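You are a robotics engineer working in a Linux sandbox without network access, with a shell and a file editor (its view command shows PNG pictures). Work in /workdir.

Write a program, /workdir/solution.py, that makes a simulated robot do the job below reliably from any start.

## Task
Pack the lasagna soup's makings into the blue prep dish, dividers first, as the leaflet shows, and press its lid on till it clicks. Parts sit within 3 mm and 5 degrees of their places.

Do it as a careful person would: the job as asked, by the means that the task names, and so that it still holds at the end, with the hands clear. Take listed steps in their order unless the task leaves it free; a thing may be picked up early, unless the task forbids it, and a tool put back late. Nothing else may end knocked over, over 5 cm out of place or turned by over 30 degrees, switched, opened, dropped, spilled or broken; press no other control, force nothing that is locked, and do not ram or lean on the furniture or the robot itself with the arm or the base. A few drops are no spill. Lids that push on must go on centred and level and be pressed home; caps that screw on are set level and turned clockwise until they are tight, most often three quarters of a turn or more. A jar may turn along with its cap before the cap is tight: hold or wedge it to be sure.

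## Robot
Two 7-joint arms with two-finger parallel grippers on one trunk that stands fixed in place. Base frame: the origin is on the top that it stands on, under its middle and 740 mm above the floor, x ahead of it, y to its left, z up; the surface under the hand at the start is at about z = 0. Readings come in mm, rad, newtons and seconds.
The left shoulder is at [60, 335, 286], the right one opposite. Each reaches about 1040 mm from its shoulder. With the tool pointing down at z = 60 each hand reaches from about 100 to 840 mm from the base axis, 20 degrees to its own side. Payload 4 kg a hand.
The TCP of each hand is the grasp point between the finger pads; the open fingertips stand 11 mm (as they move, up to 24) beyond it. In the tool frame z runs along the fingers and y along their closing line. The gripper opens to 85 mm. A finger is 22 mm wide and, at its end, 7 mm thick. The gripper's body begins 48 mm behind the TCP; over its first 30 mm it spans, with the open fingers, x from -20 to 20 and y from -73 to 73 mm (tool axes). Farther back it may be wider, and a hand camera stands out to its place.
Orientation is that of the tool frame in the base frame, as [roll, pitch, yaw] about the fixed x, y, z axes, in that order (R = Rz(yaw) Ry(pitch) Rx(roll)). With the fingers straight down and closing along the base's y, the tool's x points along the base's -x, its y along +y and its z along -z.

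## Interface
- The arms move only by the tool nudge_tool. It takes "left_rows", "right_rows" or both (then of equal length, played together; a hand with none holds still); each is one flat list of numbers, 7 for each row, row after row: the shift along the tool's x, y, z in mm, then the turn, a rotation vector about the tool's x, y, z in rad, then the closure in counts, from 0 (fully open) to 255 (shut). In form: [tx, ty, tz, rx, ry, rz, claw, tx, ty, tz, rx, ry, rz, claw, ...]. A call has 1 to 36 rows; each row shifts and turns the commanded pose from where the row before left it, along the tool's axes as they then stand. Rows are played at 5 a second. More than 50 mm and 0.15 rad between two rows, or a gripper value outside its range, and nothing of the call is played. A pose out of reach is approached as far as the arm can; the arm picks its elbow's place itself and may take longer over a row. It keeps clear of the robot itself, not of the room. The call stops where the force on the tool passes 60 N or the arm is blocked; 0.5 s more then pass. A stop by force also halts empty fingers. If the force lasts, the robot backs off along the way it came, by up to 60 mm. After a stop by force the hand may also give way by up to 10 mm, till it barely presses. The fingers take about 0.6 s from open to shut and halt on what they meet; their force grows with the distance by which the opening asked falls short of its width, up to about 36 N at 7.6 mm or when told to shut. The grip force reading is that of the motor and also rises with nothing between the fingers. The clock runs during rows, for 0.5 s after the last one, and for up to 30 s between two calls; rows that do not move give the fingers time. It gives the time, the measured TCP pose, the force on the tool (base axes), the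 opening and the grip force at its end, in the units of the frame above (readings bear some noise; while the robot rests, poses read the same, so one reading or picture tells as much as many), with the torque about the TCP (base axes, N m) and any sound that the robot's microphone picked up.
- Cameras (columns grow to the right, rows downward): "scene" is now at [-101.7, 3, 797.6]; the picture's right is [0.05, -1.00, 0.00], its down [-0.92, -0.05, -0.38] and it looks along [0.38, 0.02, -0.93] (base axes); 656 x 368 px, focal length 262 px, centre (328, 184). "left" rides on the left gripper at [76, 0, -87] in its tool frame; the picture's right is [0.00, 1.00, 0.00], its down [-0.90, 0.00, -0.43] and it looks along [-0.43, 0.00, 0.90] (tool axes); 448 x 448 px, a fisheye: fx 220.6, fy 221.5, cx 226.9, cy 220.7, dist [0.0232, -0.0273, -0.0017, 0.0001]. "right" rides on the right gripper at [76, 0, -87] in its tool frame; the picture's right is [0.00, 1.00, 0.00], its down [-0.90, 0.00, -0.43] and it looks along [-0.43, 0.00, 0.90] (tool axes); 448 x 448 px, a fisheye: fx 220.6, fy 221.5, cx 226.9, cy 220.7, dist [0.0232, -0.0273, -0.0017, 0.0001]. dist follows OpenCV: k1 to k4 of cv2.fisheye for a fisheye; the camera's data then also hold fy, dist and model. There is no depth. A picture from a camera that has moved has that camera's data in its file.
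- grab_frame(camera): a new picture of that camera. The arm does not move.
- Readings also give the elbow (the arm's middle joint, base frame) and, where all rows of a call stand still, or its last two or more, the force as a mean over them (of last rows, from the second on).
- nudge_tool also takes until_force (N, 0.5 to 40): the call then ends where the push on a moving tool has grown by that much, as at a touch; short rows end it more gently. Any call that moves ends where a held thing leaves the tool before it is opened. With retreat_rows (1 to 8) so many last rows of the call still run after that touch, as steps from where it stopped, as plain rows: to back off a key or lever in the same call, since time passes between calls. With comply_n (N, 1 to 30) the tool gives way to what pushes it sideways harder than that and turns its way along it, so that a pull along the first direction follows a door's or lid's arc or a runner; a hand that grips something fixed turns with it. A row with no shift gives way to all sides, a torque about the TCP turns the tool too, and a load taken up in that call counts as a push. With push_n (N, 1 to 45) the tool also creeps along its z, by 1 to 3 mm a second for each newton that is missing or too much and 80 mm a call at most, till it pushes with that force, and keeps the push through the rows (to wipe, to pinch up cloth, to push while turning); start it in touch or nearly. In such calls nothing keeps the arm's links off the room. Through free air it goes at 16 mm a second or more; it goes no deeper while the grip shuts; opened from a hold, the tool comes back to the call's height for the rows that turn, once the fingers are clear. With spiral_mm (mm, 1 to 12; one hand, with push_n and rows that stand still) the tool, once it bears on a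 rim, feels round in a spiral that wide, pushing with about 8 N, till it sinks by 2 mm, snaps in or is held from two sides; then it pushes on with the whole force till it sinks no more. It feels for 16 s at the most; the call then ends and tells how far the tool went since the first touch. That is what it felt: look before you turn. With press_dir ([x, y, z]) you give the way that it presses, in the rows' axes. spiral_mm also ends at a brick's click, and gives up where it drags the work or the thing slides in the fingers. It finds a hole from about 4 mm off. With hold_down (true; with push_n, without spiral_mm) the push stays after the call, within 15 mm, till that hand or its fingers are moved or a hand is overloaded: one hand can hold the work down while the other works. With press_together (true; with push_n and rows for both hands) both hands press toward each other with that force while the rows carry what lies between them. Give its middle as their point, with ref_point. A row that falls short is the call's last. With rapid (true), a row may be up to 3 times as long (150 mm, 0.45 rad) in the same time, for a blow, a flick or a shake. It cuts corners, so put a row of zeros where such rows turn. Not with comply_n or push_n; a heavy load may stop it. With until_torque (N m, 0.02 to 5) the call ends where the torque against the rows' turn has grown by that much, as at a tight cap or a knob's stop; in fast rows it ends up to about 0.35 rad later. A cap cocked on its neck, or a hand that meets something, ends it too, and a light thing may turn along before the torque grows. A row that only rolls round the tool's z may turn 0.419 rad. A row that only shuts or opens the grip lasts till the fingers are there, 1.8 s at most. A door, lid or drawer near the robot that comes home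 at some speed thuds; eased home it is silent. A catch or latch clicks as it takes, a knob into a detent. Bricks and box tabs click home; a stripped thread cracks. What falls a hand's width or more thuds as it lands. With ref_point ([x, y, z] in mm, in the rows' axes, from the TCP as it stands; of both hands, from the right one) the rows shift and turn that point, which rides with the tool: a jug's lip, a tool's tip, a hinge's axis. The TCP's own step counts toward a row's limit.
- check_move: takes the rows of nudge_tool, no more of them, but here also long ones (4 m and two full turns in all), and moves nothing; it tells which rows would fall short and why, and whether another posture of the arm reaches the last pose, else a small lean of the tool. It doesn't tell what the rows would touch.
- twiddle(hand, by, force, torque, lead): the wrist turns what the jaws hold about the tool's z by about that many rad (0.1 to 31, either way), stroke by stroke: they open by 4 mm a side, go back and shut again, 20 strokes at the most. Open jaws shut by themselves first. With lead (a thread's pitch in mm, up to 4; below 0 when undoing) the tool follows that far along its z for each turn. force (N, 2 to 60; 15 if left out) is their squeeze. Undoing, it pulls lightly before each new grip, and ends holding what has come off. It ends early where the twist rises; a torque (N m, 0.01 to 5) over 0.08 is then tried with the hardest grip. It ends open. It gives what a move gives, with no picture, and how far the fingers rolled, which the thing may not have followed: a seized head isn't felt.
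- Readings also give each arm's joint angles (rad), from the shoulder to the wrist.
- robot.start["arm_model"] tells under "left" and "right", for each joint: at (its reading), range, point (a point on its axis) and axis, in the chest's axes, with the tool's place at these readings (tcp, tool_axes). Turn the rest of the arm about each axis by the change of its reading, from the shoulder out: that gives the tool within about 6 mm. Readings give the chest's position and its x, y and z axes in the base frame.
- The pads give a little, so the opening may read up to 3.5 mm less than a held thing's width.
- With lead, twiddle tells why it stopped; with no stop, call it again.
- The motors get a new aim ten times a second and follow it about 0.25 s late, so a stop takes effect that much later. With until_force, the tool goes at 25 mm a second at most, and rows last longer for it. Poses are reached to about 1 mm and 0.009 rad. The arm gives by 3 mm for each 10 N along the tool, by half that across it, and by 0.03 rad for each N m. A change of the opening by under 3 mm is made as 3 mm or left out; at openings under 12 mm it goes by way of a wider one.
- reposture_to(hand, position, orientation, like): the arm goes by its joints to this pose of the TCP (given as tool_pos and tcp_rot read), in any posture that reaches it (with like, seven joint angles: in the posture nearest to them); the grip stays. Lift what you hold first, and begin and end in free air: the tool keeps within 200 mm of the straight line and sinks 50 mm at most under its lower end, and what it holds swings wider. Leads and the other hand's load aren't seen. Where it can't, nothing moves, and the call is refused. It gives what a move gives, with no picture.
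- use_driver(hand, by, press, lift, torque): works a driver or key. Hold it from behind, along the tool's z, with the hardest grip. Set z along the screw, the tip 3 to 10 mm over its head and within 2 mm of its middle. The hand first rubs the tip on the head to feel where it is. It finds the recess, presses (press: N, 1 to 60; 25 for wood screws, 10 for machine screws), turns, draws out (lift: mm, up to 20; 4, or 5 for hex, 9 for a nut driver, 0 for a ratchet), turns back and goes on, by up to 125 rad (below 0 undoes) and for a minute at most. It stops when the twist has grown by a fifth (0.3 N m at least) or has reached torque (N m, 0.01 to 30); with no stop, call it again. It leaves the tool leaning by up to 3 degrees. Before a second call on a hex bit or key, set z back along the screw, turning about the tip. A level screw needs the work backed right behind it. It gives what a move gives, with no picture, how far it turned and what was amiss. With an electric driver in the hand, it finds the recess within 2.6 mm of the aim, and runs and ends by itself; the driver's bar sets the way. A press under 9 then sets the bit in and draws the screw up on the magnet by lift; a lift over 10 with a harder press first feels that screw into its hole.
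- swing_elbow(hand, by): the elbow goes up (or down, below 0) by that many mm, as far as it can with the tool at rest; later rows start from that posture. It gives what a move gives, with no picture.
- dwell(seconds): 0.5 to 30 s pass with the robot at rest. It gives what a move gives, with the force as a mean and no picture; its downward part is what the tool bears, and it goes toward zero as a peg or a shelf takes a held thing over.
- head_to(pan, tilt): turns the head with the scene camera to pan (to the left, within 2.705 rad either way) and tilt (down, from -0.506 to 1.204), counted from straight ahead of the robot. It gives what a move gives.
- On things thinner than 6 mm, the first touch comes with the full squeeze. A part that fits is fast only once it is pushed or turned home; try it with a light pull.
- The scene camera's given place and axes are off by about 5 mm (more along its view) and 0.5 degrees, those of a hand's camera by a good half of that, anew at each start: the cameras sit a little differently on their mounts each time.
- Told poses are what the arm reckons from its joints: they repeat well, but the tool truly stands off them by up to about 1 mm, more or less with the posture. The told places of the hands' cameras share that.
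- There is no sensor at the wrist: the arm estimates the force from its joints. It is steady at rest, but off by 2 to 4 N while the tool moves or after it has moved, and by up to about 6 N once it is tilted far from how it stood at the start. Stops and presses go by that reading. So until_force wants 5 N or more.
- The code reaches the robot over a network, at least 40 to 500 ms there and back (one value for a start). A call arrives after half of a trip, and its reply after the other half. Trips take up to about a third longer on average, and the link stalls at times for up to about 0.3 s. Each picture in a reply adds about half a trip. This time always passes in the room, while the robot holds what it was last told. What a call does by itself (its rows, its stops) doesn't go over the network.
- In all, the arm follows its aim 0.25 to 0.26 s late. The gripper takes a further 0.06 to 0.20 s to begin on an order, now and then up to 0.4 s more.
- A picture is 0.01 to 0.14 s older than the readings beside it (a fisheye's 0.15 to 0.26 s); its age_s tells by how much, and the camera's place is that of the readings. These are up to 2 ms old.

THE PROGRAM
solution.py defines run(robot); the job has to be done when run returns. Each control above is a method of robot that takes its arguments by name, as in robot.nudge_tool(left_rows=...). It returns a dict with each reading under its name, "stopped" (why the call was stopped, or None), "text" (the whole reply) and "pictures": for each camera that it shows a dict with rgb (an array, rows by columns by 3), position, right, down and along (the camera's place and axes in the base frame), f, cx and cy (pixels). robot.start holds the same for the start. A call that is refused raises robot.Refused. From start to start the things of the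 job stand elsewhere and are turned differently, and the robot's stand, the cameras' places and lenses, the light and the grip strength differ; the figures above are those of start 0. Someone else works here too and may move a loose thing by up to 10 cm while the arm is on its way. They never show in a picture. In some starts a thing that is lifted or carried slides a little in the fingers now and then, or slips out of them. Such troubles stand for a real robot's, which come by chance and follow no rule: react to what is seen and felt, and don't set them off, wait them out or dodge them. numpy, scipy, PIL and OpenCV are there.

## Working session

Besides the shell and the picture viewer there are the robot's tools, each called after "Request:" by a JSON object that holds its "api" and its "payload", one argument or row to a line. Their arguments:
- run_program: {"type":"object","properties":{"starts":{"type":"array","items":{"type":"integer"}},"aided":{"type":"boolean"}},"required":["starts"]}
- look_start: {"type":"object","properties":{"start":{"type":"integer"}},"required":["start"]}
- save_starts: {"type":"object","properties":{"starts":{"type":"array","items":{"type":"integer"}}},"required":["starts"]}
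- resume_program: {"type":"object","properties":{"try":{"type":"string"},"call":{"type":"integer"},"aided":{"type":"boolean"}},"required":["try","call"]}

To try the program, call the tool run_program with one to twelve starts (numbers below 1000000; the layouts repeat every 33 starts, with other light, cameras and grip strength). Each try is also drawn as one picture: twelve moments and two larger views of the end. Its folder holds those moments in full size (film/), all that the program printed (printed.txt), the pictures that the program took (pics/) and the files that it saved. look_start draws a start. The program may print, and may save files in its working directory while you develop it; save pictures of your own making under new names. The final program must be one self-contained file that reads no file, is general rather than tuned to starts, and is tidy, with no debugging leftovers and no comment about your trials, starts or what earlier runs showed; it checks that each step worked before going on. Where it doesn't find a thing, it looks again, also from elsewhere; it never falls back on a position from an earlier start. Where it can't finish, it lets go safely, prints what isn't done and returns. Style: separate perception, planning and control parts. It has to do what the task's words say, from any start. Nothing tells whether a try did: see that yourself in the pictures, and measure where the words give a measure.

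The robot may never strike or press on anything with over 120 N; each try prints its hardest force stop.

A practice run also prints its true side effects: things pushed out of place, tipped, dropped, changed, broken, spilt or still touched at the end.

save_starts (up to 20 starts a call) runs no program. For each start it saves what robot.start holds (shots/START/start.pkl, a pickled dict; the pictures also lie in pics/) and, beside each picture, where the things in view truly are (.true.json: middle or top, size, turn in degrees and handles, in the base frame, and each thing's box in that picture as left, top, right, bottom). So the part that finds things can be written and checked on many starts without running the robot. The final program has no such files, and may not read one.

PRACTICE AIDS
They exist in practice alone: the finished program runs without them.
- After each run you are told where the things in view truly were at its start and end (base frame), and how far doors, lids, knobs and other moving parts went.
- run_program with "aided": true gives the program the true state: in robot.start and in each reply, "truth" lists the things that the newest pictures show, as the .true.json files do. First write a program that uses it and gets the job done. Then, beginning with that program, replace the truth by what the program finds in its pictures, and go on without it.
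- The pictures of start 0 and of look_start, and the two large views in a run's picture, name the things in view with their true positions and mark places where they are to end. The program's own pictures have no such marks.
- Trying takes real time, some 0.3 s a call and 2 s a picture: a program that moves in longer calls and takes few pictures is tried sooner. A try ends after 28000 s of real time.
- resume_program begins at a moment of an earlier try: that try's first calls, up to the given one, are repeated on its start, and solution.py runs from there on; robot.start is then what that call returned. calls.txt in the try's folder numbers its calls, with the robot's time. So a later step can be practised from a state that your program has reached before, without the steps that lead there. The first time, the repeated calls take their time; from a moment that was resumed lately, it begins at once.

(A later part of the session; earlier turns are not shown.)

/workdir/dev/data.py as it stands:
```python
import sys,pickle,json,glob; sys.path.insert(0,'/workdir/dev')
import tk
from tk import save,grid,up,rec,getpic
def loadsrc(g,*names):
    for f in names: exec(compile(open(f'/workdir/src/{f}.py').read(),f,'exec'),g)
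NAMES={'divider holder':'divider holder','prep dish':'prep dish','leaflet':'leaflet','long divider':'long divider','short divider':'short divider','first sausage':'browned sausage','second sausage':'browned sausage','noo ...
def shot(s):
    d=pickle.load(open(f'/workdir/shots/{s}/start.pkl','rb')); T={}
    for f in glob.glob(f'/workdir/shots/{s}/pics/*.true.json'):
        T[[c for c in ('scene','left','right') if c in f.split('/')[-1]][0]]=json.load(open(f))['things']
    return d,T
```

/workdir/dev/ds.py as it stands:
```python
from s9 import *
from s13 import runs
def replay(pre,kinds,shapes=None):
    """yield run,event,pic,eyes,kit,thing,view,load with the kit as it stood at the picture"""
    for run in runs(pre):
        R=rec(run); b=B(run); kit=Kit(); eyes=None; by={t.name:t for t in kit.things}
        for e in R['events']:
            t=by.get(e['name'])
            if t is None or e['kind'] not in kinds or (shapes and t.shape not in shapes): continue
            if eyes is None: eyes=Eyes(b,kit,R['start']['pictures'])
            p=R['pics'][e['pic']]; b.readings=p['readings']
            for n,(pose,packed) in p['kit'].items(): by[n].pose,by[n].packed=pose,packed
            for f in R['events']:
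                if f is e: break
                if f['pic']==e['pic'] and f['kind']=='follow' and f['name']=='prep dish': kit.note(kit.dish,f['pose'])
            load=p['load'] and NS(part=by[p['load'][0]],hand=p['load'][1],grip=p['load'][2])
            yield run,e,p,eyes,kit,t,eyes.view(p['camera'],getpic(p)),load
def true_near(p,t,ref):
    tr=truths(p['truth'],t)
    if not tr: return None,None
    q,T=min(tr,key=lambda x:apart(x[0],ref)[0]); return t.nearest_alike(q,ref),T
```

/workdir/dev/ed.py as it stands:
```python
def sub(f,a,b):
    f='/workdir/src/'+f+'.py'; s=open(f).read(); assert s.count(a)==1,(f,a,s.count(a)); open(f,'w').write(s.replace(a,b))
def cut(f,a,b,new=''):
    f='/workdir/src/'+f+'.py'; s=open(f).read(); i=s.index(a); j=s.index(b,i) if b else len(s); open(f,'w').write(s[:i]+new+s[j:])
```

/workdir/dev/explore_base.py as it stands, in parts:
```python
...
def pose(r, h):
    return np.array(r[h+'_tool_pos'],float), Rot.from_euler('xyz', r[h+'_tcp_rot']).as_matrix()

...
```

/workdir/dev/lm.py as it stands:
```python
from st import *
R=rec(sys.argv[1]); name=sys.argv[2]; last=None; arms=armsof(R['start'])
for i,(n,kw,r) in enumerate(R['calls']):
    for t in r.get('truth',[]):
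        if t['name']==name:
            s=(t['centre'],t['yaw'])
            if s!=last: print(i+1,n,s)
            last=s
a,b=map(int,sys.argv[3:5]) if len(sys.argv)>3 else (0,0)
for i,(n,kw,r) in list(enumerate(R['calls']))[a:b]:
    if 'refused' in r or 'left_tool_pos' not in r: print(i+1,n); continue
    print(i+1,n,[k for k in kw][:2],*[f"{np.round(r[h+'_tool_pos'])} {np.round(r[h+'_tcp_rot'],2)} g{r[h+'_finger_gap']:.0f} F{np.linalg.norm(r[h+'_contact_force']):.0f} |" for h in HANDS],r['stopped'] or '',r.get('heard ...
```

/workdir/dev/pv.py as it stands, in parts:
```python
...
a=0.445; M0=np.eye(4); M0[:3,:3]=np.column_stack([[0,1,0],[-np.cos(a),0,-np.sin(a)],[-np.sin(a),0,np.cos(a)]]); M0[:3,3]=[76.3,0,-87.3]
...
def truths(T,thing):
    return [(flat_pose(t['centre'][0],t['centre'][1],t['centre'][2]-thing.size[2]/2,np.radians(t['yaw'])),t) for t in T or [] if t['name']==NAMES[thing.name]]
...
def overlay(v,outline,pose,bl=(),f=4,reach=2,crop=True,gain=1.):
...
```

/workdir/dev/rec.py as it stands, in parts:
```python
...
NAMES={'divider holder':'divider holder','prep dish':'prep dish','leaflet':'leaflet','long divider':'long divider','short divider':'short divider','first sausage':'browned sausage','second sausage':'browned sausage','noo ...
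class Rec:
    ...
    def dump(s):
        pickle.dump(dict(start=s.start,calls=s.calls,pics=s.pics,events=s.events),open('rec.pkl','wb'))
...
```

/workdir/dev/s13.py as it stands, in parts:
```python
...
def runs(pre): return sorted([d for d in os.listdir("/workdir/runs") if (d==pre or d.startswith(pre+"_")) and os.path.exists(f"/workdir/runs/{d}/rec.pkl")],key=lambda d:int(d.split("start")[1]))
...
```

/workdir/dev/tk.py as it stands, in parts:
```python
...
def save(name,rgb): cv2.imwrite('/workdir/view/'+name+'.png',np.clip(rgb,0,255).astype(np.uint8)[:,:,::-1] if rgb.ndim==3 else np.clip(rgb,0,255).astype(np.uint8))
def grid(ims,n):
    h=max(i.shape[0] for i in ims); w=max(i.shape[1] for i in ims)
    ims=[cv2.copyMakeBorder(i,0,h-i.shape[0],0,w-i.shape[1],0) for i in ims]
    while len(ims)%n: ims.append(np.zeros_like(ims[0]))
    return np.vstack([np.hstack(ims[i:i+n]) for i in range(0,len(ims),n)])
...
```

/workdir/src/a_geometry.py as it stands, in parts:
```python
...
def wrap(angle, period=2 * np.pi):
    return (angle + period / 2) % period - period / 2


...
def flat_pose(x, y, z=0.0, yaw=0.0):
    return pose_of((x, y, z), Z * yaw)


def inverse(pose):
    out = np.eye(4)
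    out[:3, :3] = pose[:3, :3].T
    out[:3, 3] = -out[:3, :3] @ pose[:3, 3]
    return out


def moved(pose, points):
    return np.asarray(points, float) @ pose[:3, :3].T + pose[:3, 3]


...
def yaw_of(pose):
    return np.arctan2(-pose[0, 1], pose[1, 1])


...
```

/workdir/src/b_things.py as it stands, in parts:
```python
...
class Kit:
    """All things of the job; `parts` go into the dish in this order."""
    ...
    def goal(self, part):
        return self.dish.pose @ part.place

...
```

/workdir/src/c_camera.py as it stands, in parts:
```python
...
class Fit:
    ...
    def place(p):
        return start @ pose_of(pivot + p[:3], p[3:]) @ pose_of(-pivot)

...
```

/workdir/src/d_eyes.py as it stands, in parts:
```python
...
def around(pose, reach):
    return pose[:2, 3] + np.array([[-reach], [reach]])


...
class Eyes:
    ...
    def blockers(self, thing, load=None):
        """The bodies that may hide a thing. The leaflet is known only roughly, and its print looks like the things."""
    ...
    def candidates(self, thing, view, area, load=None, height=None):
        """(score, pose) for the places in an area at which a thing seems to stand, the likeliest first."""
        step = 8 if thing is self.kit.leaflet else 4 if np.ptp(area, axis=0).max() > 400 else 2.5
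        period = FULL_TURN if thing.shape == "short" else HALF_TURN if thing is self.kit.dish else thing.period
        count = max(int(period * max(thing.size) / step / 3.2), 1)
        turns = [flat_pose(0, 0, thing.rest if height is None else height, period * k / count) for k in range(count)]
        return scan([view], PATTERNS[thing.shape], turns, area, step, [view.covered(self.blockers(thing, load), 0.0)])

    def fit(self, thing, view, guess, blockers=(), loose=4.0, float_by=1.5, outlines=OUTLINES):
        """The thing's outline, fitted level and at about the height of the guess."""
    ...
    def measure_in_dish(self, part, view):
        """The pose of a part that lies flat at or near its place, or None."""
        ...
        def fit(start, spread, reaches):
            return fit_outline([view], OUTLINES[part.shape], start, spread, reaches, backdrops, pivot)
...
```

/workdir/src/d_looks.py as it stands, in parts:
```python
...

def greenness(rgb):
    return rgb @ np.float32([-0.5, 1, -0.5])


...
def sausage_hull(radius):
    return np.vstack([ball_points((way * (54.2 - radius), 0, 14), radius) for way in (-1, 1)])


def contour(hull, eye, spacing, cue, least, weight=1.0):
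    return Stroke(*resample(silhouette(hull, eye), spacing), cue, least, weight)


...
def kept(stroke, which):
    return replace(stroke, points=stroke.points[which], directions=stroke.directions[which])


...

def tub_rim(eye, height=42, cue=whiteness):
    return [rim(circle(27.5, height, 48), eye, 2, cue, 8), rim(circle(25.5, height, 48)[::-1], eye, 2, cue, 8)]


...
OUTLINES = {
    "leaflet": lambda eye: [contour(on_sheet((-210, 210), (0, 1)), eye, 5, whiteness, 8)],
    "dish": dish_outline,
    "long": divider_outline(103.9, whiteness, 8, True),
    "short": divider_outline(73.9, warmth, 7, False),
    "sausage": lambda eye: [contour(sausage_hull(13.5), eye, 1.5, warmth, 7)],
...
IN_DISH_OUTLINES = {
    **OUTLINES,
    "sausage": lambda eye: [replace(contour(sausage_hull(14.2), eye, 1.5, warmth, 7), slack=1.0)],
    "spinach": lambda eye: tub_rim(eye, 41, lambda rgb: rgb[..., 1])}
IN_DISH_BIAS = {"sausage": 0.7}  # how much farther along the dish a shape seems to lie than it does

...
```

```bash
cd /workdir/dev; python lm.py 044_start58 'dish lid' 219 230 | cut -c1-200; cat > tl.py <<'EOF'
from st import *
R=rec(sys.argv[1]); name=sys.argv[2]; last=None; D=None
ev={}
for e in R['events']:
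    if e['kind']=='measure_in_dish' and NAMES[e['name']]==name and e['result'] is not None:
        ev.setdefault(R['pics'][e['pic']]['call'],[]).append(moved(inverse(e['state']['prep dish'][0]),e['result'][:3,3])[:2].round(1))
for i,(n,kw,r) in enumerate(R['calls']):
    T=r.get('truth',[]); d=[t for t in T if t['name']=='prep dish']
    if not d: continue
    D=flat_pose(*d[0]['centre'][:2],0,np.radians(d[0]['yaw'])); s=[(*moved(inverse(D),t['centre']).round(1),t['tilt']) for t in T if t['name']==name]; s=sorted([tuple(map(float,x)) for x in s if abs(x[0])<110 and abs(x[1])<80 and x[2]<60],key=lambda x:x[1])
    if s and(s!=last or i+1 in ev): print(i+1,n,d[0]['centre'],d[0]['yaw'],s,ev.get(i+1,''))
    last=s
EOF
python tl.py 044_start56 'browned sausage'
```

```text
1 reposture_to ([445.0, -460.0, 17.0], 88.0)
214 nudge_tool ([444.0, -460.0, 114.0], 88.0)
215 reposture_to ([380.0, -18.0, 114.0], 95.0)
216 dwell ([379.0, -18.0, 115.0], 95.0)
218 nudge_tool ([379.0, -21.0, 114.0], 96.0)
219 nudge_tool ([379.0, -21.0, 83.0], 96.0)
222 nudge_tool ([379.0, -21.0, 83.0], 95.0)
223 nudge_tool ([379.0, -20.0, 69.0], 95.0)
224 nudge_tool ([380.0, -19.0, 67.0], 95.0)
225 nudge_tool ([379.0, -21.0, 67.0], 95.0)
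220 dwell ['seconds'] [411. 257. 925.] [ 1.78 -0.57  1.26] g85 F4 | [379. -22. 104.] [-3.13  0.01 -1.47] g34 F2 |  
221 grab_frame
222 nudge_tool ['right_rows'] [411. 257. 925.] [ 1.78 -0.57  1.26] g85 F4 | [379. -22. 103.] [-3.13  0.01 -1.48] g34 F2 |  
223 nudge_tool ['right_rows', 'until_force'] [411. 257. 925.] [ 1.78 -0.57  1.26] g85 F4 | [379. -20.  90.] [-3.13  0.01 -1.48] g34 F4 |  
224 nudge_tool ['right_rows', 'push_n'] [410. 257. 925.] [ 1.78 -0.57  1.26] g85 F4 | [380. -20.  84.] [-3.12  0.02 -1.48] g34 F39 |  snap
225 nudge_tool ['right_rows', 'push_n'] [411. 257. 925.] [ 1.78 -0.57  1.26] g85 F4 | [379. -21.  84.] [-3.13  0.01 -1.48] g34 F4 |  pop
226 nudge_tool ['right_rows'] [411. 257. 925.] [ 1.78 -0.57  1.26] g85 F4 | [379. -21.  84.] [-3.13  0.01 -1.48] g38 F3 |  snap
227 nudge_tool ['right_rows'] [411. 257. 925.] [ 1.78 -0.57  1.26] g85 F4 | [379. -21. 135.] [-3.13  0.01 -1.48] g38 F1 |  
228 nudge_tool ['right_rows'] [411. 257. 925.] [ 1.78 -0.57  1.26] g85 F4 | [379. -21. 134.] [-3.13  0.01 -1.48] g85 F1 |  
229 dwell ['seconds'] [411. 257. 925.] [ 1.78 -0.57  1.26] g85 F4 | [379. -21. 134.] [-3.13  0.01 -1.48] g85 F1 |  
230 nudge_tool ['right_rows'] [411. 257. 925.] [ 1.78 -0.57  1.26] g85 F4 | [380. -22. 195.] [-3.13  0.01 -1.48] g85 F0 |  
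99 nudge_tool [429.0, 4.0, 29.0] 86.0 [(-34.9, 54.7, 56.0, 6.0)] 
100 nudge_tool [429.0, 4.0, 29.0] 86.0 [(-35.8, 53.6, 20.0, 0.0)] 
103 grab_frame [429.0, 4.0, 29.0] 86.0 [(-35.8, 53.6, 20.0, 0.0)] [array([-37.,  53.])]
159 nudge_tool [429.0, 4.0, 29.0] 86.0 [(-35.7, 22.6, 56.0, 6.0), (-35.8, 53.6, 20.0, 0.0)] 
160 nudge_tool [429.0, 4.0, 29.0] 86.0 [(-37.7, 22.4, 20.0, 0.0), (-35.8, 53.6, 20.0, 0.0)] 
163 grab_frame [429.0, 4.0, 29.0] 86.0 [(-37.7, 22.4, 20.0, 0.0), (-35.8, 53.6, 20.0, 0.0)] [array([-37.4,  21.9])]
258 grab_frame [429.0, 4.0, 29.0] 86.0 [(-37.7, 22.4, 20.0, 0.0), (-35.8, 53.6, 20.0, 0.0)] [array([-36.5,  51.4]), array([-37.9,  21.9])]
261 grab_frame [429.0, 4.0, 29.0] 86.0 [(-37.7, 22.4, 20.0, 0.0), (-35.8, 53.6, 20.0, 0.0)] [array([-37.2,  49.8])]
267 nudge_tool [429.0, 4.0, 29.0] 86.0 [(-37.7, 22.4, 20.0, 0.0), (-35.8, 53.6, 19.0, 0.0)] 
268 nudge_tool [429.0, 4.0, 29.0] 86.0 [(-37.7, 22.4, 20.0, 0.0), (-32.8, 53.8, 19.0, 0.0)] 
269 nudge_tool [429.0, 4.0, 29.0] 86.0 [(-37.7, 22.4, 20.0, 0.0), (-41.0, 55.3, 19.0, 0.0)] 
270 nudge_tool [429.0, 4.0, 29.0] 86.0 [(-37.7, 22.4, 20.0, 0.0), (-33.0, 55.8, 19.0, 0.0)] 
271 nudge_tool [429.0, 4.0, 29.0] 86.0 [(-37.7, 22.4, 20.0, 0.0), (-36.0, 56.6, 19.0, 0.0)] 
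272 nudge_tool [429.0, 4.0, 29.0] 86.0 [(-37.7, 22.4, 20.0, 0.0), (-37.1, 57.6, 20.0, 0.0)] 
274 grab_frame [429.0, 4.0, 29.0] 86.0 [(-37.7, 22.4, 20.0, 0.0), (-37.1, 57.6, 20.0, 0.0)] [array([-37.9,  54.7])]
296 nudge_tool [429.0, 5.0, 29.0] 86.0 [(-37.7, 22.4, 20.0, 0.0), (-38.1, 57.5, 20.0, 0.0)] 
```

```bash
cd /workdir/dev; grep -h "heard" ../runs/04*/printed.txt ../runs/039*/printed.txt | awk '{$NF="";print}' | sort | uniq -c; cat > md.py <<'EOF'
from ds import *
ims=[]
for run,e,p,eyes,kit,t,view,load in replay(sys.argv[1],['measure_in_dish'],[sys.argv[2]]):
    if t.name!=sys.argv[3]: continue
    dish=kit.dish.pose; r=eyes.measure_in_dish(t,view); q,T=true_near(p,t,r); D=truths(p['truth'],kit.dish)[0][0]
    print(e['pic'],'eye',moved(inverse(dish),view.eye).round(),'meas',moved(inverse(dish),r[:3,3]),'true',moved(inverse(D),q[:3,3]),'dish err',(inverse(D)@dish)[:2,3])
    ims.append(overlay(view,IN_DISH_OUTLINES[t.shape],r,eyes.blockers(t),f=5,gain=1.6))
save('a',grid(ims,2))
EOF
python md.py 044_start56 sausage 'first sausage'; sed -n '/^class Stroke/,$p' ../src/c_camera.py
```

```text
      1 heard pop call 
     17 heard thud call 
19 eye [ 51.  54. 214.] meas [-36.95  53.01   6.  ] true [-35.83  53.63   6.  ] dish err [0.73 0.72]
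51 eye [ -0. -30. 248.] meas [-36.46  51.36   6.  ] true [-35.83  53.63   6.  ] dish err [0.72 0.05]
52 eye [-38.  24. 218.] meas [-37.25  49.83   6.  ] true [-35.83  53.63   6.  ] dish err [0.65 0.01]
53 eye [-39. -21. 223.] meas [-37.91  54.74   6.  ] true [-37.11  57.55   6.  ] dish err [0.79 0.06]
class Stroke:
    """Points of a model's outline with its direction. Crossing it from left to right, the cue falls by `least` or more."""
    points: np.ndarray
    directions: np.ndarray
    cue: callable
    least: float
    weight: float = 1.0
    slack: float = 0.5  # how far, in mm, the real edge may stray from it


def find_edges(view, pose, stroke, reach):
    """Search across a stroke, by `reach` pixels. Gives the pixels found, the normals there, and how sure each is."""
    uv = view.project(moved(pose, stroke.points))
    along = unit(view.project(moved(pose, stroke.points + 0.5 * stroke.directions)) - uv)
    normals = np.column_stack([-along[:, 1], along[:, 0]])
    step = 0.5
    offsets = np.arange(-reach - 4, reach + 4.01, step)
    grid = uv[:, None, None] + offsets[:, None, None] * normals[:, None, None] \
        + np.array([-1.0, 0.0, 1.0])[:, None] * along[:, None, None]
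    profile = stroke.cue(sample(view.rgb, grid).mean(2))
    fall, slope = (-ndimage.gaussian_filter1d(profile, blur / step, axis=1, order=1) * 2.5 / step for blur in (1.0, 0.7))
    merit = np.minimum(fall, 3 * stroke.least + 0.3 * fall) * (np.abs(offsets) <= reach) * (1 - 0.35 * (offsets / (reach + 1)) ** 2)
    rows, k = np.arange(len(uv)), np.clip(merit.argmax(1), 8, len(offsets) - 9)
    strength = fall[rows, k] / stroke.least
    window = k[:, None] + np.arange(-3, 4)
    k = window[rows, slope[rows[:, None], window].argmax(1)]
    before, peak, after = slope[rows, k - 1], slope[rows, k], slope[rows, k + 1]
    fine = np.clip(0.5 * (before - after) / np.minimum(before - 2 * peak + after, -1e-6), -1, 1)
    return uv + (offsets[k] + fine * step)[:, None] * normals, normals, np.clip(strength - 0.5, 0, 1) * (strength > 1)


@dataclass
class Fit:
    pose: np.ndarray
    support: float  # the share of the outline in sight that lies on edges
    seen: float  # the share of the outline that is in sight
    spread: np.ndarray  # how uncertain the shifts and turns are


def fit_outline(views, outline, start, spread, reaches, blockers=(), pivot=np.zeros(3)):
    """Shift and turn a model, in its own axes and by about `spread`, till its outline lies on the pictures' edges.

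    outline(eye) gives the model's strokes for an eye in the model's frame; the model turns about its point `pivot`.
    """
    spread, params = np.array(spread, float) + 1e-6, np.zeros(6)

    def place(p):
        return start @ pose_of(pivot + p[:3], p[3:]) @ pose_of(-pivot)

    def misses(p):
        return np.concatenate([((view.project(moved(place(p), points)) - found) * normals).sum(1)
                               for view, points, found, normals, *_ in edges])

    for reach in reaches:
        edges, whole = [], 0.0
        for view in views:
            for stroke in outline(moved(inverse(place(params)), view.eye)):
                seen = view.sees(moved(place(params), stroke.points), blockers)
                whole += stroke.weight * len(seen)
                if seen.any():
                    part = replace(stroke, points=stroke.points[seen], directions=stroke.directions[seen])
                    slack = stroke.slack * view.focal[0] / np.linalg.norm(moved(place(params), part.points) - view.eye, axis=1)
                    edges.append((view, part.points, *find_edges(view, place(params), part, reach),
                                  np.full(seen.sum(), stroke.weight), np.maximum(slack, 1.2)))
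        if not edges:
            return Fit(start, 0.0, 0.0, spread)
        sure, weights, slack = (np.concatenate([edge[k] for edge in edges]) for k in (4, 5, 6))
        for scale in (reach, reach / 2, reach / 3, reach / 3):
            miss = misses(params)
            jac = np.column_stack([(misses(params + d) - miss) / d.sum() if size > 1e-5 else 0 * miss
                                   for d, size in zip(np.diag(spread * 1e-3), spread)])
            w = sure * weights / (1 + (miss / scale) ** 2) ** 2
            normal = jac.T @ (w[:, None] * jac) + np.diag(spread ** -2.0)
            params -= np.linalg.solve(normal, jac.T @ (w * miss) + params / spread ** 2)
    support = np.average((np.abs(misses(params)) < slack) & (sure > 0), weights=weights)
    return Fit(place(params), float(support), weights.sum() / whole, np.sqrt(np.diag(np.linalg.inv(normal))))
```

View /workdir/view/a.png

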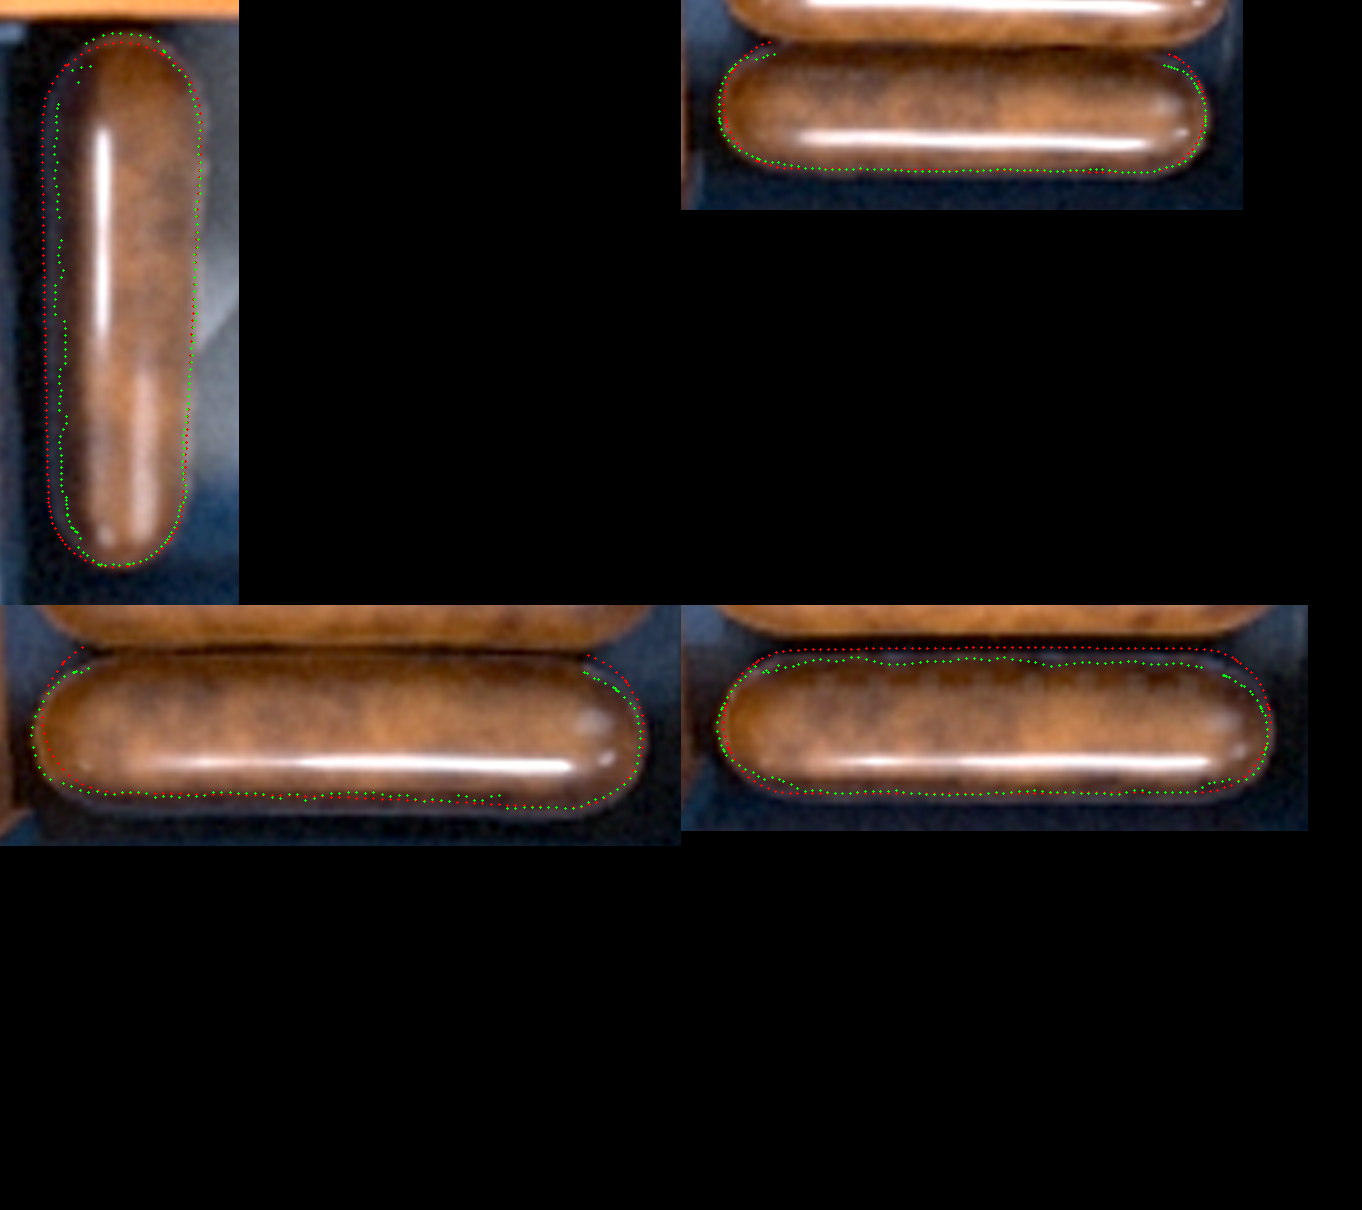

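```bash
cd /workdir/dev; cat s13.py | head -20; cat > cue.py <<'EOF'
from ds import *
import pickle
def asinh(k,s): return lambda rgb: s*np.arcsinh((rgb[...,0]-k*rgb[...,2])/s)
def ratio(c): return lambda rgb: 40*np.log((rgb[...,0]+c)/(rgb[...,2]+c))
def logr(c,k): return lambda rgb: 40*(np.log(rgb[...,0]+c)-k*np.log(rgb[...,2]+c))
V={'now':(warmth,7,14.2)}
for k in(.5,.7):
    for s in(4,10): V[f'as{k},{s}']=(asinh(k,s),2+s*.2,14.4)
for c in(8,25): V[f'ra{c}']=(ratio(c),4,14.2)
for k in(.4,.7): V[f'lr{k}']=(logr(8,k),4,14.4); V[f'lr25,{k}']=(logr(25,k),3,14.4)
out={k:[] for k in V}; ids=[]
for pre in('038','039','040','041','042','043','044'):
  for run,e,p,eyes,kit,t,view,load in replay(pre,['measure_in_dish'],['sausage']):
    if e['result'] is None or not p['truth']: continue
    q,T=true_near(p,t,e['result']); D=truths(p['truth'],kit.dish)
    if q is None or not D or abs(T['centre'][2]-20)>1.5: continue
    D=D[0][0]; true=inverse(D)@q; ids.append((run,e['pic'],t.name,*moved(inverse(kit.dish.pose),view.eye),true[1,3])); bl=eyes.blockers(t)
    for k,(cue,least,r) in V.items():
        f=eyes.fit(t,view,e['result'],bl,3.0,0.02,{'sausage':lambda eye:[replace(contour(sausage_hull(r),eye,1.5,cue,least),slack=1.0)]})
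        m=inverse(kit.dish.pose)@f.pose; out[k].append((*(m-true)[:2,3],np.degrees(wrap(yaw_of(m)-yaw_of(true),np.pi)),f.support,f.seen))
  tk._R.clear() if hasattr(tk,'_R') else None
pickle.dump((ids,out),open('/tmp/cue.pkl','wb'))
w=np.array([i[-1]>38 for i in ids])
for k,v in out.items():
    v=np.array(v); print(f'{k:10s}',len(v),*[f"| mean {a[:,:3].mean(0)} sd {a[:,:3].std(0)} max {np.abs(a[:,:3]-a[:,:3].mean(0)).max(0)} sup {np.percentile(a[:,3],[2,50])}" for a in(v[w],v[~w])])
EOF
grep -n "def rec" -B2 -A6 tk.py; time python cue.py
```

```text
from pv import *
import os
kit=Kit(); by={t.name:t for t in kit.things}
def runs(pre): return sorted([d for d in os.listdir("/workdir/runs") if (d==pre or d.startswith(pre+"_")) and os.path.exists(f"/workdir/runs/{d}/rec.pkl")],key=lambda d:int(d.split("start")[1]))
if __name__=='__main__':
  for name in sys.argv[2:]:
    t=by[name]; print(name)
    for run in runs(sys.argv[1]):
        R=rec(run); ev=[e for e in R['events'] if e['name']==name]
        for a,b in zip(ev,ev[1:]):
            if a['kind']=='measure_grip' and b['kind']=='measure_in_dish' and a['result'] is not None:
                p,p2=R['pics'][a['pic']],R['pics'][b['pic']]; D=truths(p['truth'],kit.dish)[0][0]; G=inverse(D@t.place); h=p['camera']
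                tool=toolof(p['readings'],h); est=tool@inverse(a['result']); De=[e for e in R['events'] if e['pic']==a['pic'] and e['kind']=='follow'][0]['pose']
                def c(T,ref): x=min((x for _,x in truths(T,t)),key=lambda x:np.linalg.norm(x['centre']-ref[:3,3])); return moved(G,x['centre'])-[0,0,t.size[2]/2],x['tilt']
                rel=[(kw,r) for n,kw,r in R['calls'][p['call']:p2['call']] if n=='nudge_tool']
                print(run[-7:],h[0],'cam',np.sign((G@tool)[0,0]),'grip',a['result'][:3,3].round(1),'est',(moved(inverse(De@t.place)@est,[0,0,t.size[2]/2])-[0,0,t.size[2]/2]).round(1),'true',c(p['truth'],est)[0].round(1),c(p['truth'],est)[1],'low',c(rel[1][1]['truth'],est)[0].round(1),'end',c(p2['truth'],D@t.place)[0][:2].round(1),'seen',None if b['result'] is None else (G@b['result'])[:3,3].round(1))
20-    d=x[...,None]*p['right']+y[...,None]*p['down']+z[...,None]*p['along']
21-    return d/np.linalg.norm(d,axis=-1,keepdims=True)
22:def rect(p,o,eu,ev,ur,vr,res):
23-    u=np.arange(ur[0],ur[1]+1e-6,res); v=np.arange(vr[1],vr[0]-1e-6,-res)
24-    U,V=np.meshgrid(u,v); X=np.asarray(o)+U[...,None]*np.asarray(eu)+V[...,None]*np.asarray(ev)
25-    q=proj(p,X).astype(np.float32)
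26-    return cv2.remap(p['rgb'],q[...,0],q[...,1],cv2.INTER_CUBIC)
27-def save(name,rgb): cv2.imwrite('/workdir/view/'+name+'.png',np.clip(rgb,0,255).astype(np.uint8)[:,:,::-1] if rgb.ndim==3 else np.clip(rgb,0,255).astype(np.uint8))
28-def grid(ims,n):
--
37-def up(im,f): return cv2.resize(im,None,fx=f,fy=f,interpolation=cv2.INTER_CUBIC)
38-_C={}
39:def rec(run):
40-    if run not in _C:
41-        R=pickle.load(open(f'/workdir/runs/{run}/rec.pkl','rb')); _C[run]=R
42-    return _C[run]
43-def getpic(e):
44-    p=dict(e['pic']); p['rgb']=cv2.imdecode(p.pop('png'),1); return p
now        207 | mean [ 0.53 -0.41 -0.17] sd [0.69 1.18 0.82] max [1.85 3.37 2.61] sup [0.51 0.64] | mean [ 0.65  0.47 -0.24] sd [0.51 0.89 0.82] max [1.51 4.15 4.12] sup [0.52 0.88]
as0.5,4    207 | mean [-0.04 -0.3   0.02] sd [1.46 0.77 0.69] max [3.12 1.98 2.23] sup [0.46 0.72] | mean [ 0.73  0.09 -0.05] sd [1.54 0.78 0.72] max [2.91 1.88 2.24] sup [0.3  0.69]
as0.5,10   207 | mean [ 0.21 -0.45  0.02] sd [1.07 0.75 0.66] max [2.44 2.32 2.74] sup [0.48 0.78] | mean [0.67 0.17 0.04] sd [1.09 0.89 0.74] max [2.16 5.27 4.49] sup [0.5  0.82]
as0.7,4    207 | mean [ 0.39 -0.62 -0.09] sd [1.27 0.89 0.63] max [3.71 2.14 2.  ] sup [0.52 0.77] | mean [0.64 0.09 0.06] sd [1.4  0.75 0.63] max [2.98 1.87 1.52] sup [0.3  0.71]
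as0.7,10   207 | mean [ 0.51 -0.6  -0.03] sd [0.93 0.82 0.55] max [2.14 2.18 1.98] sup [0.53 0.79] | mean [0.61 0.18 0.07] sd [0.99 0.84 0.69] max [2.1  4.84 4.39] sup [0.52 0.85]
ra8        207 | mean [-0.11 -0.15 -0.06] sd [1.22 1.32 1.03] max [2.99 3.19 3.06] sup [0.47 0.69] | mean [ 0.28  1.19 -0.22] sd [0.94 1.18 1.18] max [3.54 3.8  4.38] sup [0.47 0.71]
ra25       207 | mean [ 0.34 -0.44 -0.07] sd [1.04 1.25 0.97] max [2.63 2.87 3.24] sup [0.5  0.65] | mean [ 0.55  0.95 -0.2 ] sd [0.82 0.95 0.97] max [3.04 2.65 4.01] sup [0.51 0.74]
lr0.4      207 | mean [ 0.18  0.16 -0.15] sd [1.38 0.86 0.7 ] max [3.08 3.3  2.95] sup [0.59 0.86] | mean [ 0.61  0.2  -0.13] sd [1.16 0.88 0.85] max [2.89 4.98 5.22] sup [0.55 0.86]
lr25,0.4   207 | mean [ 0.23 -0.05 -0.04] sd [1.1  0.91 0.71] max [2.9  3.22 4.43] sup [0.57 0.86] | mean [ 0.59  0.14 -0.1 ] sd [0.86 0.89 0.81] max [2.48 5.35 4.67] sup [0.59 0.9 ]
lr0.7      207 | mean [ 0.24  0.04 -0.21] sd [1.44 0.97 0.74] max [2.83 3.03 2.37] sup [0.51 0.77] | mean [ 0.57  0.21 -0.19] sd [1.14 1.14 0.91] max [3.21 3.68 4.68] sup [0.48 0.72]
lr25,0.7   207 | mean [ 0.33 -0.22 -0.17] sd [1.08 1.03 0.6 ] max [2.56 2.99 1.8 ] sup [0.51 0.67] | mean [ 0.63  0.17 -0.1 ] sd [0.77 0.93 0.73] max [2.21 4.22 4.66] sup [0.57 0.89]
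real	1m3.576s
user	1m1.953s
sys	0m1.609s
```

```bash
cd /workdir/dev; cat > cue.py <<'EOF'
from ds import *
import pickle
def asinh(k,s): return lambda rgb: s*np.arcsinh((rgb[...,0]-k*rgb[...,2])/s)
def logr(c,k): return lambda rgb: 40*(np.log(rgb[...,0]+c)-k*np.log(rgb[...,2]+c))
def two(cue,least,r,r2=13.5,cut=44,w=1.0):
    def o(eye):
        a=replace(contour(sausage_hull(r),eye,1.5,cue,least),slack=1.0); b=replace(contour(sausage_hull(r2),eye,1.5,warmth,7,w),slack=1.0)
        return [kept(a,np.abs(a.points[:,0])<cut),kept(b,np.abs(b.points[:,0])>=cut)]
    return o
V={'now':IN_DISH_OUTLINES['sausage']}
for k,s in((.5,4),(.35,6),(.6,6),(.5,8)):
    for r in(14.2,14.7): V[f'as{k},{s},{r}']=two(asinh(k,s),2+s*.2,r)
V['lr']=two(logr(15,.4),3.5,14.4)
V['as r2 12.5']=two(asinh(.5,4),2.8,14.5,12.5); V['as cut 48']=two(asinh(.5,4),2.8,14.5,13.5,48); V['as w2']=two(asinh(.5,4),2.8,14.5,13.5,44,2.)
out={k:[] for k in V}; ids=[]
for pre in('038','039','040','041','042','043','044'):
  for run,e,p,eyes,kit,t,view,load in replay(pre,['measure_in_dish'],['sausage']):
    if e['result'] is None or not p['truth']: continue
    q,T=true_near(p,t,e['result']); D=truths(p['truth'],kit.dish)
    if q is None or not D or abs(T['centre'][2]-20)>1.5: continue
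    D=D[0][0]; true=inverse(D)@q; ids.append((run,e['pic'],t.name,*moved(inverse(kit.dish.pose),view.eye),true[1,3])); bl=eyes.blockers(t)
    for k,o in V.items():
        f=eyes.fit(t,view,e['result'],bl,3.0,0.02,{'sausage':o})
        m=inverse(kit.dish.pose)@f.pose; out[k].append((*(m-true)[:2,3],np.degrees(wrap(yaw_of(m)-yaw_of(true),np.pi)),f.support,f.seen))
  tk._C.clear()
pickle.dump((ids,out),open('/tmp/cue.pkl','wb'))
EOF
cat > cue2.py <<'EOF'
import pickle,numpy as np
np.set_printoptions(precision=2,suppress=True,linewidth=200)
ids,out=pickle.load(open('/tmp/cue.pkl','rb'))
w=np.array([i[-1]>38 for i in ids]); ab=np.array([abs(i[-1]-i[4])<14 for i in ids]); print(ab.sum(),(~ab).sum())
for k,v in out.items():
    v=np.array(v); print(f'{k:15s}',*[f"| {a[:,:2].mean(0)} sd {a[:,:3].std(0)} my {np.abs(a[:,1]).max():.1f}" for a in(v[w&ab],v[~w&ab],v[w&~ab],v[~w&~ab])],np.percentile(v[:,3],[1,50]))
EOF
python cue.py; python cue2.py; grep -n "def sees" -A12 ../src/c_camera.py
```

```text
97 110
now             | [0.49 0.12] sd [0.72 0.98 0.8 ] my 2.6 | [0.73 0.43] sd [0.56 0.78 0.54] my 4.6 | [ 0.55 -0.81] sd [0.66 1.16 0.77] my 3.8 | [0.57 0.52] sd [0.45 1.   0.99] my 3.5 [0.49 0.77]
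as0.5,4,14.2    | [ 0.41 -0.57] sd [0.64 0.66 0.57] my 1.9 | [0.7  0.04] sd [0.49 0.88 0.63] my 2.0 | [0.47 0.02] sd [0.66 0.79 0.49] my 1.8 | [0.54 0.41] sd [0.43 0.55 0.57] my 1.5 [0.39 0.66]
as0.5,4,14.7    | [ 0.43 -0.52] sd [0.64 0.59 0.62] my 2.4 | [ 0.72 -0.04] sd [0.5  0.57 0.5 ] my 1.5 | [ 0.49 -0.16] sd [0.65 0.7  0.51] my 2.3 | [0.58 0.07] sd [0.44 0.49 0.59] my 1.1 [0.43 0.84]
as0.35,6,14.2   | [ 0.39 -0.23] sd [0.69 0.57 0.5 ] my 1.4 | [0.72 0.14] sd [0.48 1.01 0.66] my 5.4 | [0.46 0.1 ] sd [0.67 0.67 0.52] my 1.9 | [0.52 0.51] sd [0.44 0.66 0.53] my 3.8 [0.43 0.71]
as0.35,6,14.7   | [ 0.41 -0.24] sd [0.68 0.67 0.55] my 2.8 | [0.72 0.08] sd [0.5  0.94 0.56] my 5.9 | [ 0.5  -0.06] sd [0.64 0.62 0.49] my 1.6 | [0.58 0.08] sd [0.44 0.47 0.56] my 1.1 [0.44 0.91]
as0.6,6,14.2    | [ 0.44 -0.92] sd [0.65 0.7  0.6 ] my 2.2 | [0.71 0.19] sd [0.49 0.97 0.62] my 4.9 | [ 0.47 -0.21] sd [0.67 0.79 0.48] my 2.2 | [0.52 0.49] sd [0.44 0.64 0.54] my 3.5 [0.5  0.76]
as0.6,6,14.7    | [ 0.45 -0.74] sd [0.63 0.7  0.59] my 2.7 | [0.71 0.1 ] sd [0.5  0.89 0.49] my 5.4 | [ 0.51 -0.34] sd [0.66 0.81 0.48] my 2.6 | [0.58 0.08] sd [0.44 0.46 0.51] my 1.2 [0.53 0.87]
as0.5,8,14.2    | [ 0.42 -0.73] sd [0.63 0.68 0.64] my 1.9 | [0.72 0.17] sd [0.49 0.96 0.61] my 5.2 | [ 0.47 -0.18] sd [0.67 0.73 0.5 ] my 2.2 | [0.52 0.53] sd [0.44 0.67 0.82] my 3.7 [0.47 0.77]
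as0.5,8,14.7    | [ 0.43 -0.57] sd [0.65 0.72 0.53] my 2.8 | [0.71 0.1 ] sd [0.5  0.92 0.51] my 5.7 | [ 0.52 -0.28] sd [0.65 0.74 0.55] my 2.6 | [0.58 0.1 ] sd [0.44 0.51 0.64] my 1.7 [0.51 0.9 ]
lr              | [0.4  0.09] sd [0.68 0.96 0.56] my 3.1 | [0.71 0.05] sd [0.5  0.88 0.55] my 5.4 | [ 0.45 -0.03] sd [0.68 0.71 0.69] my 2.3 | [0.54 0.42] sd [0.45 0.73 0.82] my 3.9 [0.54 0.91]
as r2 12.5      | [ 0.28 -0.59] sd [0.58 0.59 0.56] my 2.0 | [0.7  0.04] sd [0.47 0.65 0.51] my 1.6 | [ 0.38 -0.11] sd [0.69 0.69 0.51] my 2.0 | [0.54 0.26] sd [0.44 0.52 0.55] my 1.5 [0.42 0.82]
as cut 48       | [ 0.29 -0.59] sd [0.59 0.62 0.61] my 2.0 | [ 0.69 -0.05] sd [0.48 0.64 0.56] my 1.6 | [ 0.45 -0.11] sd [0.63 0.71 0.52] my 2.1 | [0.57 0.24] sd [0.43 0.55 0.54] my 1.6 [0.41 0.82]
as w2           | [ 0.45 -0.54] sd [0.64 0.61 0.67] my 2.1 | [ 0.72 -0.06] sd [0.5  0.59 0.56] my 1.6 | [ 0.49 -0.08] sd [0.66 0.68 0.53] my 1.8 | [0.57 0.19] sd [0.44 0.5  0.58] my 1.2 [0.51 0.81]
98:    def sees(self, points, blockers=(), margin=1.5):
99-        """Which of the points lie in the picture with neither the robot nor a blocker in front of them."""
100-        seen = sample(self.usable.astype(np.float32), (self.project(points) - 1) / 3, 0.0) > 0.9
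101-        for body in blockers:
102-            seen[seen] = ~body.hides(self.eye, points[seen], margin)
103-        return seen
104-
105-    def pixels(self, length):
106-        """About how many pixels a length on the table takes, as an odd number."""
107-        return int(length * self.focal[0] / (1.1 * max(self.eye[2] - 30, 60))) // 2 * 2 + 1
108-
109-    def tint(self, name):
110-        """For each pixel, from 0 to 1, how much it looks like the named stuff."""
```

```bash
cd /workdir/dev; python - <<'EOF'
s=open('cue.py').read()
i=s.index("V={'now'"); j=s.index("out={k")
s=s[:i]+"""V={}
for k,s_,l in((.5,4,2.8),(.42,4,2.8),(.42,3,2.2),(.35,3,2.2),(.5,2.5,1.8)):
    for r,r2 in((14.6,12.5),(14.9,12.5)): V[f'{k},{s_},{r}']=two(asinh(k,s_),l,r,r2,44,1.5)
"""+s[j:]
open('cue.py','w').write(s)
EOF
python cue.py; python cue2.py; cat > mall.py <<'EOF'
from ds import *
out={}
for pre in sys.argv[1].split(','):
  for run in runs(pre):
    R=rec(run); kit=Kit(); by={t.name:t for t in kit.things}
    for e in R['events']:
        if e['kind']!='measure_in_dish': continue
        t=by[e['name']]; p=R['pics'][e['pic']]
        if e['result'] is None: out.setdefault(t.shape+' none',[]).append((run,e['pic'])); continue
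        q,T=true_near(p,t,e['result']); D=truths(p['truth'],kit.dish)
        if q is None or not D: continue
        true=inverse(D[0][0])@q; m=inverse(e['state']['prep dish'][0])@e['result']; d=(m-true)[:2,3]
        out.setdefault(t.shape,[]).append((*d,np.degrees(wrap(yaw_of(m)-yaw_of(true),np.pi)) if t.period else 0))
        if np.linalg.norm(d)>2.1 and t.shape!='sausage': print(run,e['pic'],t.shape,d,'true',(true[:2,3]-t.place[:2,3]))
  tk._C.clear()
for k,v in out.items():
    if 'none' in k: print(k,v); continue
    v=np.array(v); print(k,len(v),v.mean(0),v.std(0),np.abs(v).max(0))
EOF
python mall.py 038,039,040,041,042,043,044
```

```text
97 110
0.5,4,14.6      | [ 0.29 -0.58] sd [0.58 0.58 0.56] my 2.1 | [0.71 0.03] sd [0.48 0.59 0.5 ] my 1.4 | [ 0.39 -0.15] sd [0.68 0.65 0.55] my 1.7 | [0.54 0.21] sd [0.44 0.52 0.55] my 1.5 [0.51 0.85]
0.5,4,14.9      | [ 0.31 -0.54] sd [0.58 0.62 0.58] my 2.5 | [ 0.71 -0.02] sd [0.48 0.53 0.45] my 1.3 | [ 0.41 -0.25] sd [0.66 0.68 0.58] my 1.7 | [0.56 0.04] sd [0.45 0.56 0.53] my 1.4 [0.5  0.88]
0.42,4,14.6     | [ 0.32 -0.39] sd [0.58 0.53 0.59] my 1.3 | [0.71 0.02] sd [0.48 0.58 0.51] my 1.5 | [ 0.4  -0.06] sd [0.67 0.6  0.53] my 1.4 | [0.55 0.2 ] sd [0.44 0.53 0.55] my 1.4 [0.51 0.87]
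0.42,4,14.9     | [ 0.33 -0.42] sd [0.59 0.61 0.61] my 2.3 | [ 0.71 -0.03] sd [0.48 0.52 0.46] my 1.3 | [ 0.41 -0.16] sd [0.65 0.63 0.53] my 1.5 | [0.56 0.03] sd [0.45 0.57 0.53] my 1.4 [0.5 0.9]
0.42,3,14.6     | [ 0.32 -0.35] sd [0.59 0.52 0.55] my 1.3 | [0.71 0.02] sd [0.48 0.59 0.51] my 1.5 | [ 0.39 -0.  ] sd [0.67 0.61 0.53] my 1.4 | [0.55 0.21] sd [0.44 0.54 0.56] my 1.5 [0.5  0.86]
0.42,3,14.9     | [ 0.32 -0.39] sd [0.58 0.56 0.62] my 1.5 | [ 0.71 -0.03] sd [0.48 0.53 0.46] my 1.3 | [ 0.41 -0.12] sd [0.66 0.63 0.53] my 1.5 | [0.56 0.05] sd [0.44 0.57 0.53] my 1.4 [0.47 0.89]
0.35,3,14.6     | [ 0.34 -0.18] sd [0.61 0.51 0.48] my 1.2 | [0.71 0.  ] sd [0.48 0.58 0.51] my 1.5 | [0.39 0.06] sd [0.67 0.62 0.55] my 1.6 | [0.55 0.21] sd [0.44 0.54 0.56] my 1.4 [0.47 0.86]
0.35,3,14.9     | [ 0.34 -0.24] sd [0.6  0.54 0.55] my 1.4 | [ 0.71 -0.03] sd [0.48 0.52 0.46] my 1.3 | [ 0.41 -0.06] sd [0.66 0.63 0.54] my 1.5 | [0.56 0.04] sd [0.44 0.57 0.54] my 1.3 [0.45 0.89]
0.5,2.5,14.6    | [ 0.28 -0.54] sd [0.57 0.55 0.59] my 1.6 | [0.71 0.03] sd [0.48 0.6  0.51] my 1.5 | [ 0.39 -0.08] sd [0.68 0.66 0.56] my 1.3 | [0.55 0.22] sd [0.44 0.53 0.56] my 1.5 [0.51 0.84]
0.5,2.5,14.9    | [ 0.31 -0.53] sd [0.58 0.59 0.59] my 2.3 | [ 0.71 -0.02] sd [0.48 0.53 0.46] my 1.3 | [ 0.41 -0.18] sd [0.66 0.67 0.57] my 1.5 | [0.56 0.05] sd [0.44 0.56 0.54] my 1.4 [0.5  0.88]Traceback (most recent call last):
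  File "/workdir/dev/mall.py", line 12, in <module>
    true=inverse(D[0][0])@q; m=inverse(e['state']['prep dish'][0])@e['result']; d=(m-true)[:2,3]
                                       ~^^^^^^^^^
KeyError: 'state'
```

```bash
cd /workdir/dev; python - <<'EOF'
from ed import *
sub('d_looks','''    "sausage": lambda eye: [replace(contour(sausage_hull(14.2), eye, 1.5, warmth, 7), slack=1.0)],
''','''    "sausage": shaded_sausage_outline,
''')
sub('d_looks','''def tub_rim(eye''','''def shaded_sausage_outline(eye):
    """In the dish its flanks are nearly black, and only its ends show their colour."""
    flanks, ends = contour(sausage_hull(14.7), eye, 1.5, faint_red, 2.2), contour(sausage_hull(12.5), eye, 1.5, warmth, 7, 1.5)
    return [replace(kept(stroke, (np.abs(stroke.points[:, 0]) < 44) == (stroke is flanks)), slack=1.0) for stroke in (flanks, ends)]


def tub_rim(eye''')
sub('d_looks','''def greenness(rgb):''','''def faint_red(rgb):
    return 3 * np.arcsinh(rgb @ np.float32([1, 0, -0.4]) / 3)


def greenness(rgb):''')
sub('d_looks','IN_DISH_BIAS = {"sausage": 0.7}','IN_DISH_BIAS = {"sausage": 0.5}')
EOF
cat > mall.py <<'EOF'
from ds import *
out={}
for pre in sys.argv[1].split(','):
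  for run,e,p,eyes,kit,t,view,load in replay(pre,['measure_in_dish'],sys.argv[2:]):
        r=eyes.measure_in_dish(t,view)
        if r is None: out.setdefault(t.shape+' none',[]).append((run,e['pic'])); continue
        q,T=true_near(p,t,r); D=truths(p['truth'],kit.dish)
        if q is None or not D: continue
        true=inverse(D[0][0])@q; m=inverse(kit.dish.pose)@r; d=(m-true)[:2,3]
        out.setdefault(t.shape,[]).append((*d,np.degrees(wrap(yaw_of(m)-yaw_of(true),np.pi)) if t.period else 0))
        if np.linalg.norm(d)>1.9: print(run,e['pic'],t.shape,d,'true',(true[:2,3]-t.place[:2,3]),'eye',moved(inverse(kit.dish.pose),view.eye).round())
  tk._C.clear()
for k,v in out.items():
    if 'none' in k: print(k,v); continue
    v=np.array(v); print(k,len(v),v.mean(0),v.std(0),np.abs(v).max(0))
EOF
time python mall.py 038,039,040,041,042,043,044
```

```text
039_start31 26 noodles [-2.02  0.45] true [2.11 1.64] eye [-133.  -37.  218.]
041_start34 57 onion [ 0.62 -1.85] true [0.43 1.67] eye [119. -18. 218.]
041_start34 63 spinach [-0.53 -2.08] true [0.9  1.67] eye [ 13. -88. 220.]
041_start34 64 spinach [-0.65 -1.82] true [0.9  1.67] eye [-29.   4. 245.]
041_start34 71 spinach [-0.66 -2.03] true [0.9  1.67] eye [-30.   3. 245.]
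044_start52 6 long [ 2.88 -0.11] true [-0.98  0.17] eye [ 29.   2. 224.]
044_start56 19 sausage [-1.52 -1.3 ] true [ 2.17 -0.37] eye [ 51.  54. 214.]
044_start63 47 noodles [ 1.82 -1.01] true [ 0.66 -0.61] eye [  0.  33. 252.]
long 92 [-0.01  0.03 -0.01] [0.74 0.5  0.09] [2.88 1.19 0.28]
short 91 [-0.17  0.08 -0.03] [0.54 0.57 0.24] [1.49 1.42 0.99]
sausage 206 [-0.   -0.03  0.02] [0.57 0.58 0.53] [1.89 1.41 1.37]
noodles 105 [-0.01 -0.03 -0.06] [0.65 0.55 0.48] [2.02 1.38 1.07]
onion 86 [-0.05  0.11  0.  ] [0.68 0.8  0.  ] [1.56 1.85 0.  ]
spinach 86 [ 0.1  -0.18  0.  ] [0.48 0.78 0.  ] [1.72 2.08 0.  ]
sausage none [('044_start58', 22)]
real	2m30.935s
user	2m25.397s
sys	0m2.940s
```

```bash
cd /workdir/dev; cat > t50.py <<'EOF'
from ds import *
ims=[]
for run,e,p,eyes,kit,t,view,load in replay('044_start58',['measure_in_dish'],['sausage']):
    if e['pic']!=22: continue
    f=eyes.fit(t,view,e['result'],eyes.blockers(t),3.0,0.02,IN_DISH_OUTLINES); print(f.support,f.seen,[(s,(inverse(kit.goal(t))@q)[:2,3]) for s,q in eyes.candidates(t,view,around(kit.goal(t),45),height=6)])
    ims.append(overlay(view,IN_DISH_OUTLINES[t.shape],f.pose,eyes.blockers(t),f=4,gain=1.3))
for run,e,p,eyes,kit,t,view,load in replay('044_start50',['follow'],['sausage']):
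    if e['pic']!=12: continue
    print(t.pose[:3,3],[q[:3,3] for q,_ in truths(p['truth'],t)])
    for s,q in eyes.candidates(t,view,around(t.pose,130)):
        f=eyes.fit(t,view,q,eyes.blockers(t)); print(s,q[:3,3],f.support,f.seen,f.pose[:3,3])
    ims.append(overlay(view,OUTLINES[t.shape],truths(p['truth'],t)[0][0],eyes.blockers(t),f=2,crop=False))
save('a',grid(ims,2))
EOF
python t50.py; python loc.py 044_start50 sausage
```

```text
0.3542713567839196 1.0 [(0.7644842267036438, array([5.21, 2.04]))]
[  -8. -668.    5.] [array([466., 425.,   5.]), array([516., 426.,   5.])]
0.5356682538986206 [  39.5 -705.5    5. ] 0.3693181818181818 1.0 [  38.81 -710.2     5.  ]
0.5228893756866455 [   2.  -705.5    5. ] 0.45454545454545453 0.88 [  -3.82 -709.67    5.  ]
0.45535895228385925 [ -43.  -745.5    5. ] 0.36645962732919257 0.8895027624309392 [ -40.25 -750.36    5.  ]
0.434451699256897 [  29.5 -738.     5. ] 0.06285714285714286 1.0 [  31.36 -743.53    5.  ]
044_start50 16 sausage off spot 1191 None 2s
044_start50 19 sausage off spot 1082 None 2s
044_start50 22 sausage off spot 759 None 1s
044_start50 26 sausage off spot 8 merit 0.93 err 1.4 tilt 1/0 2s
```

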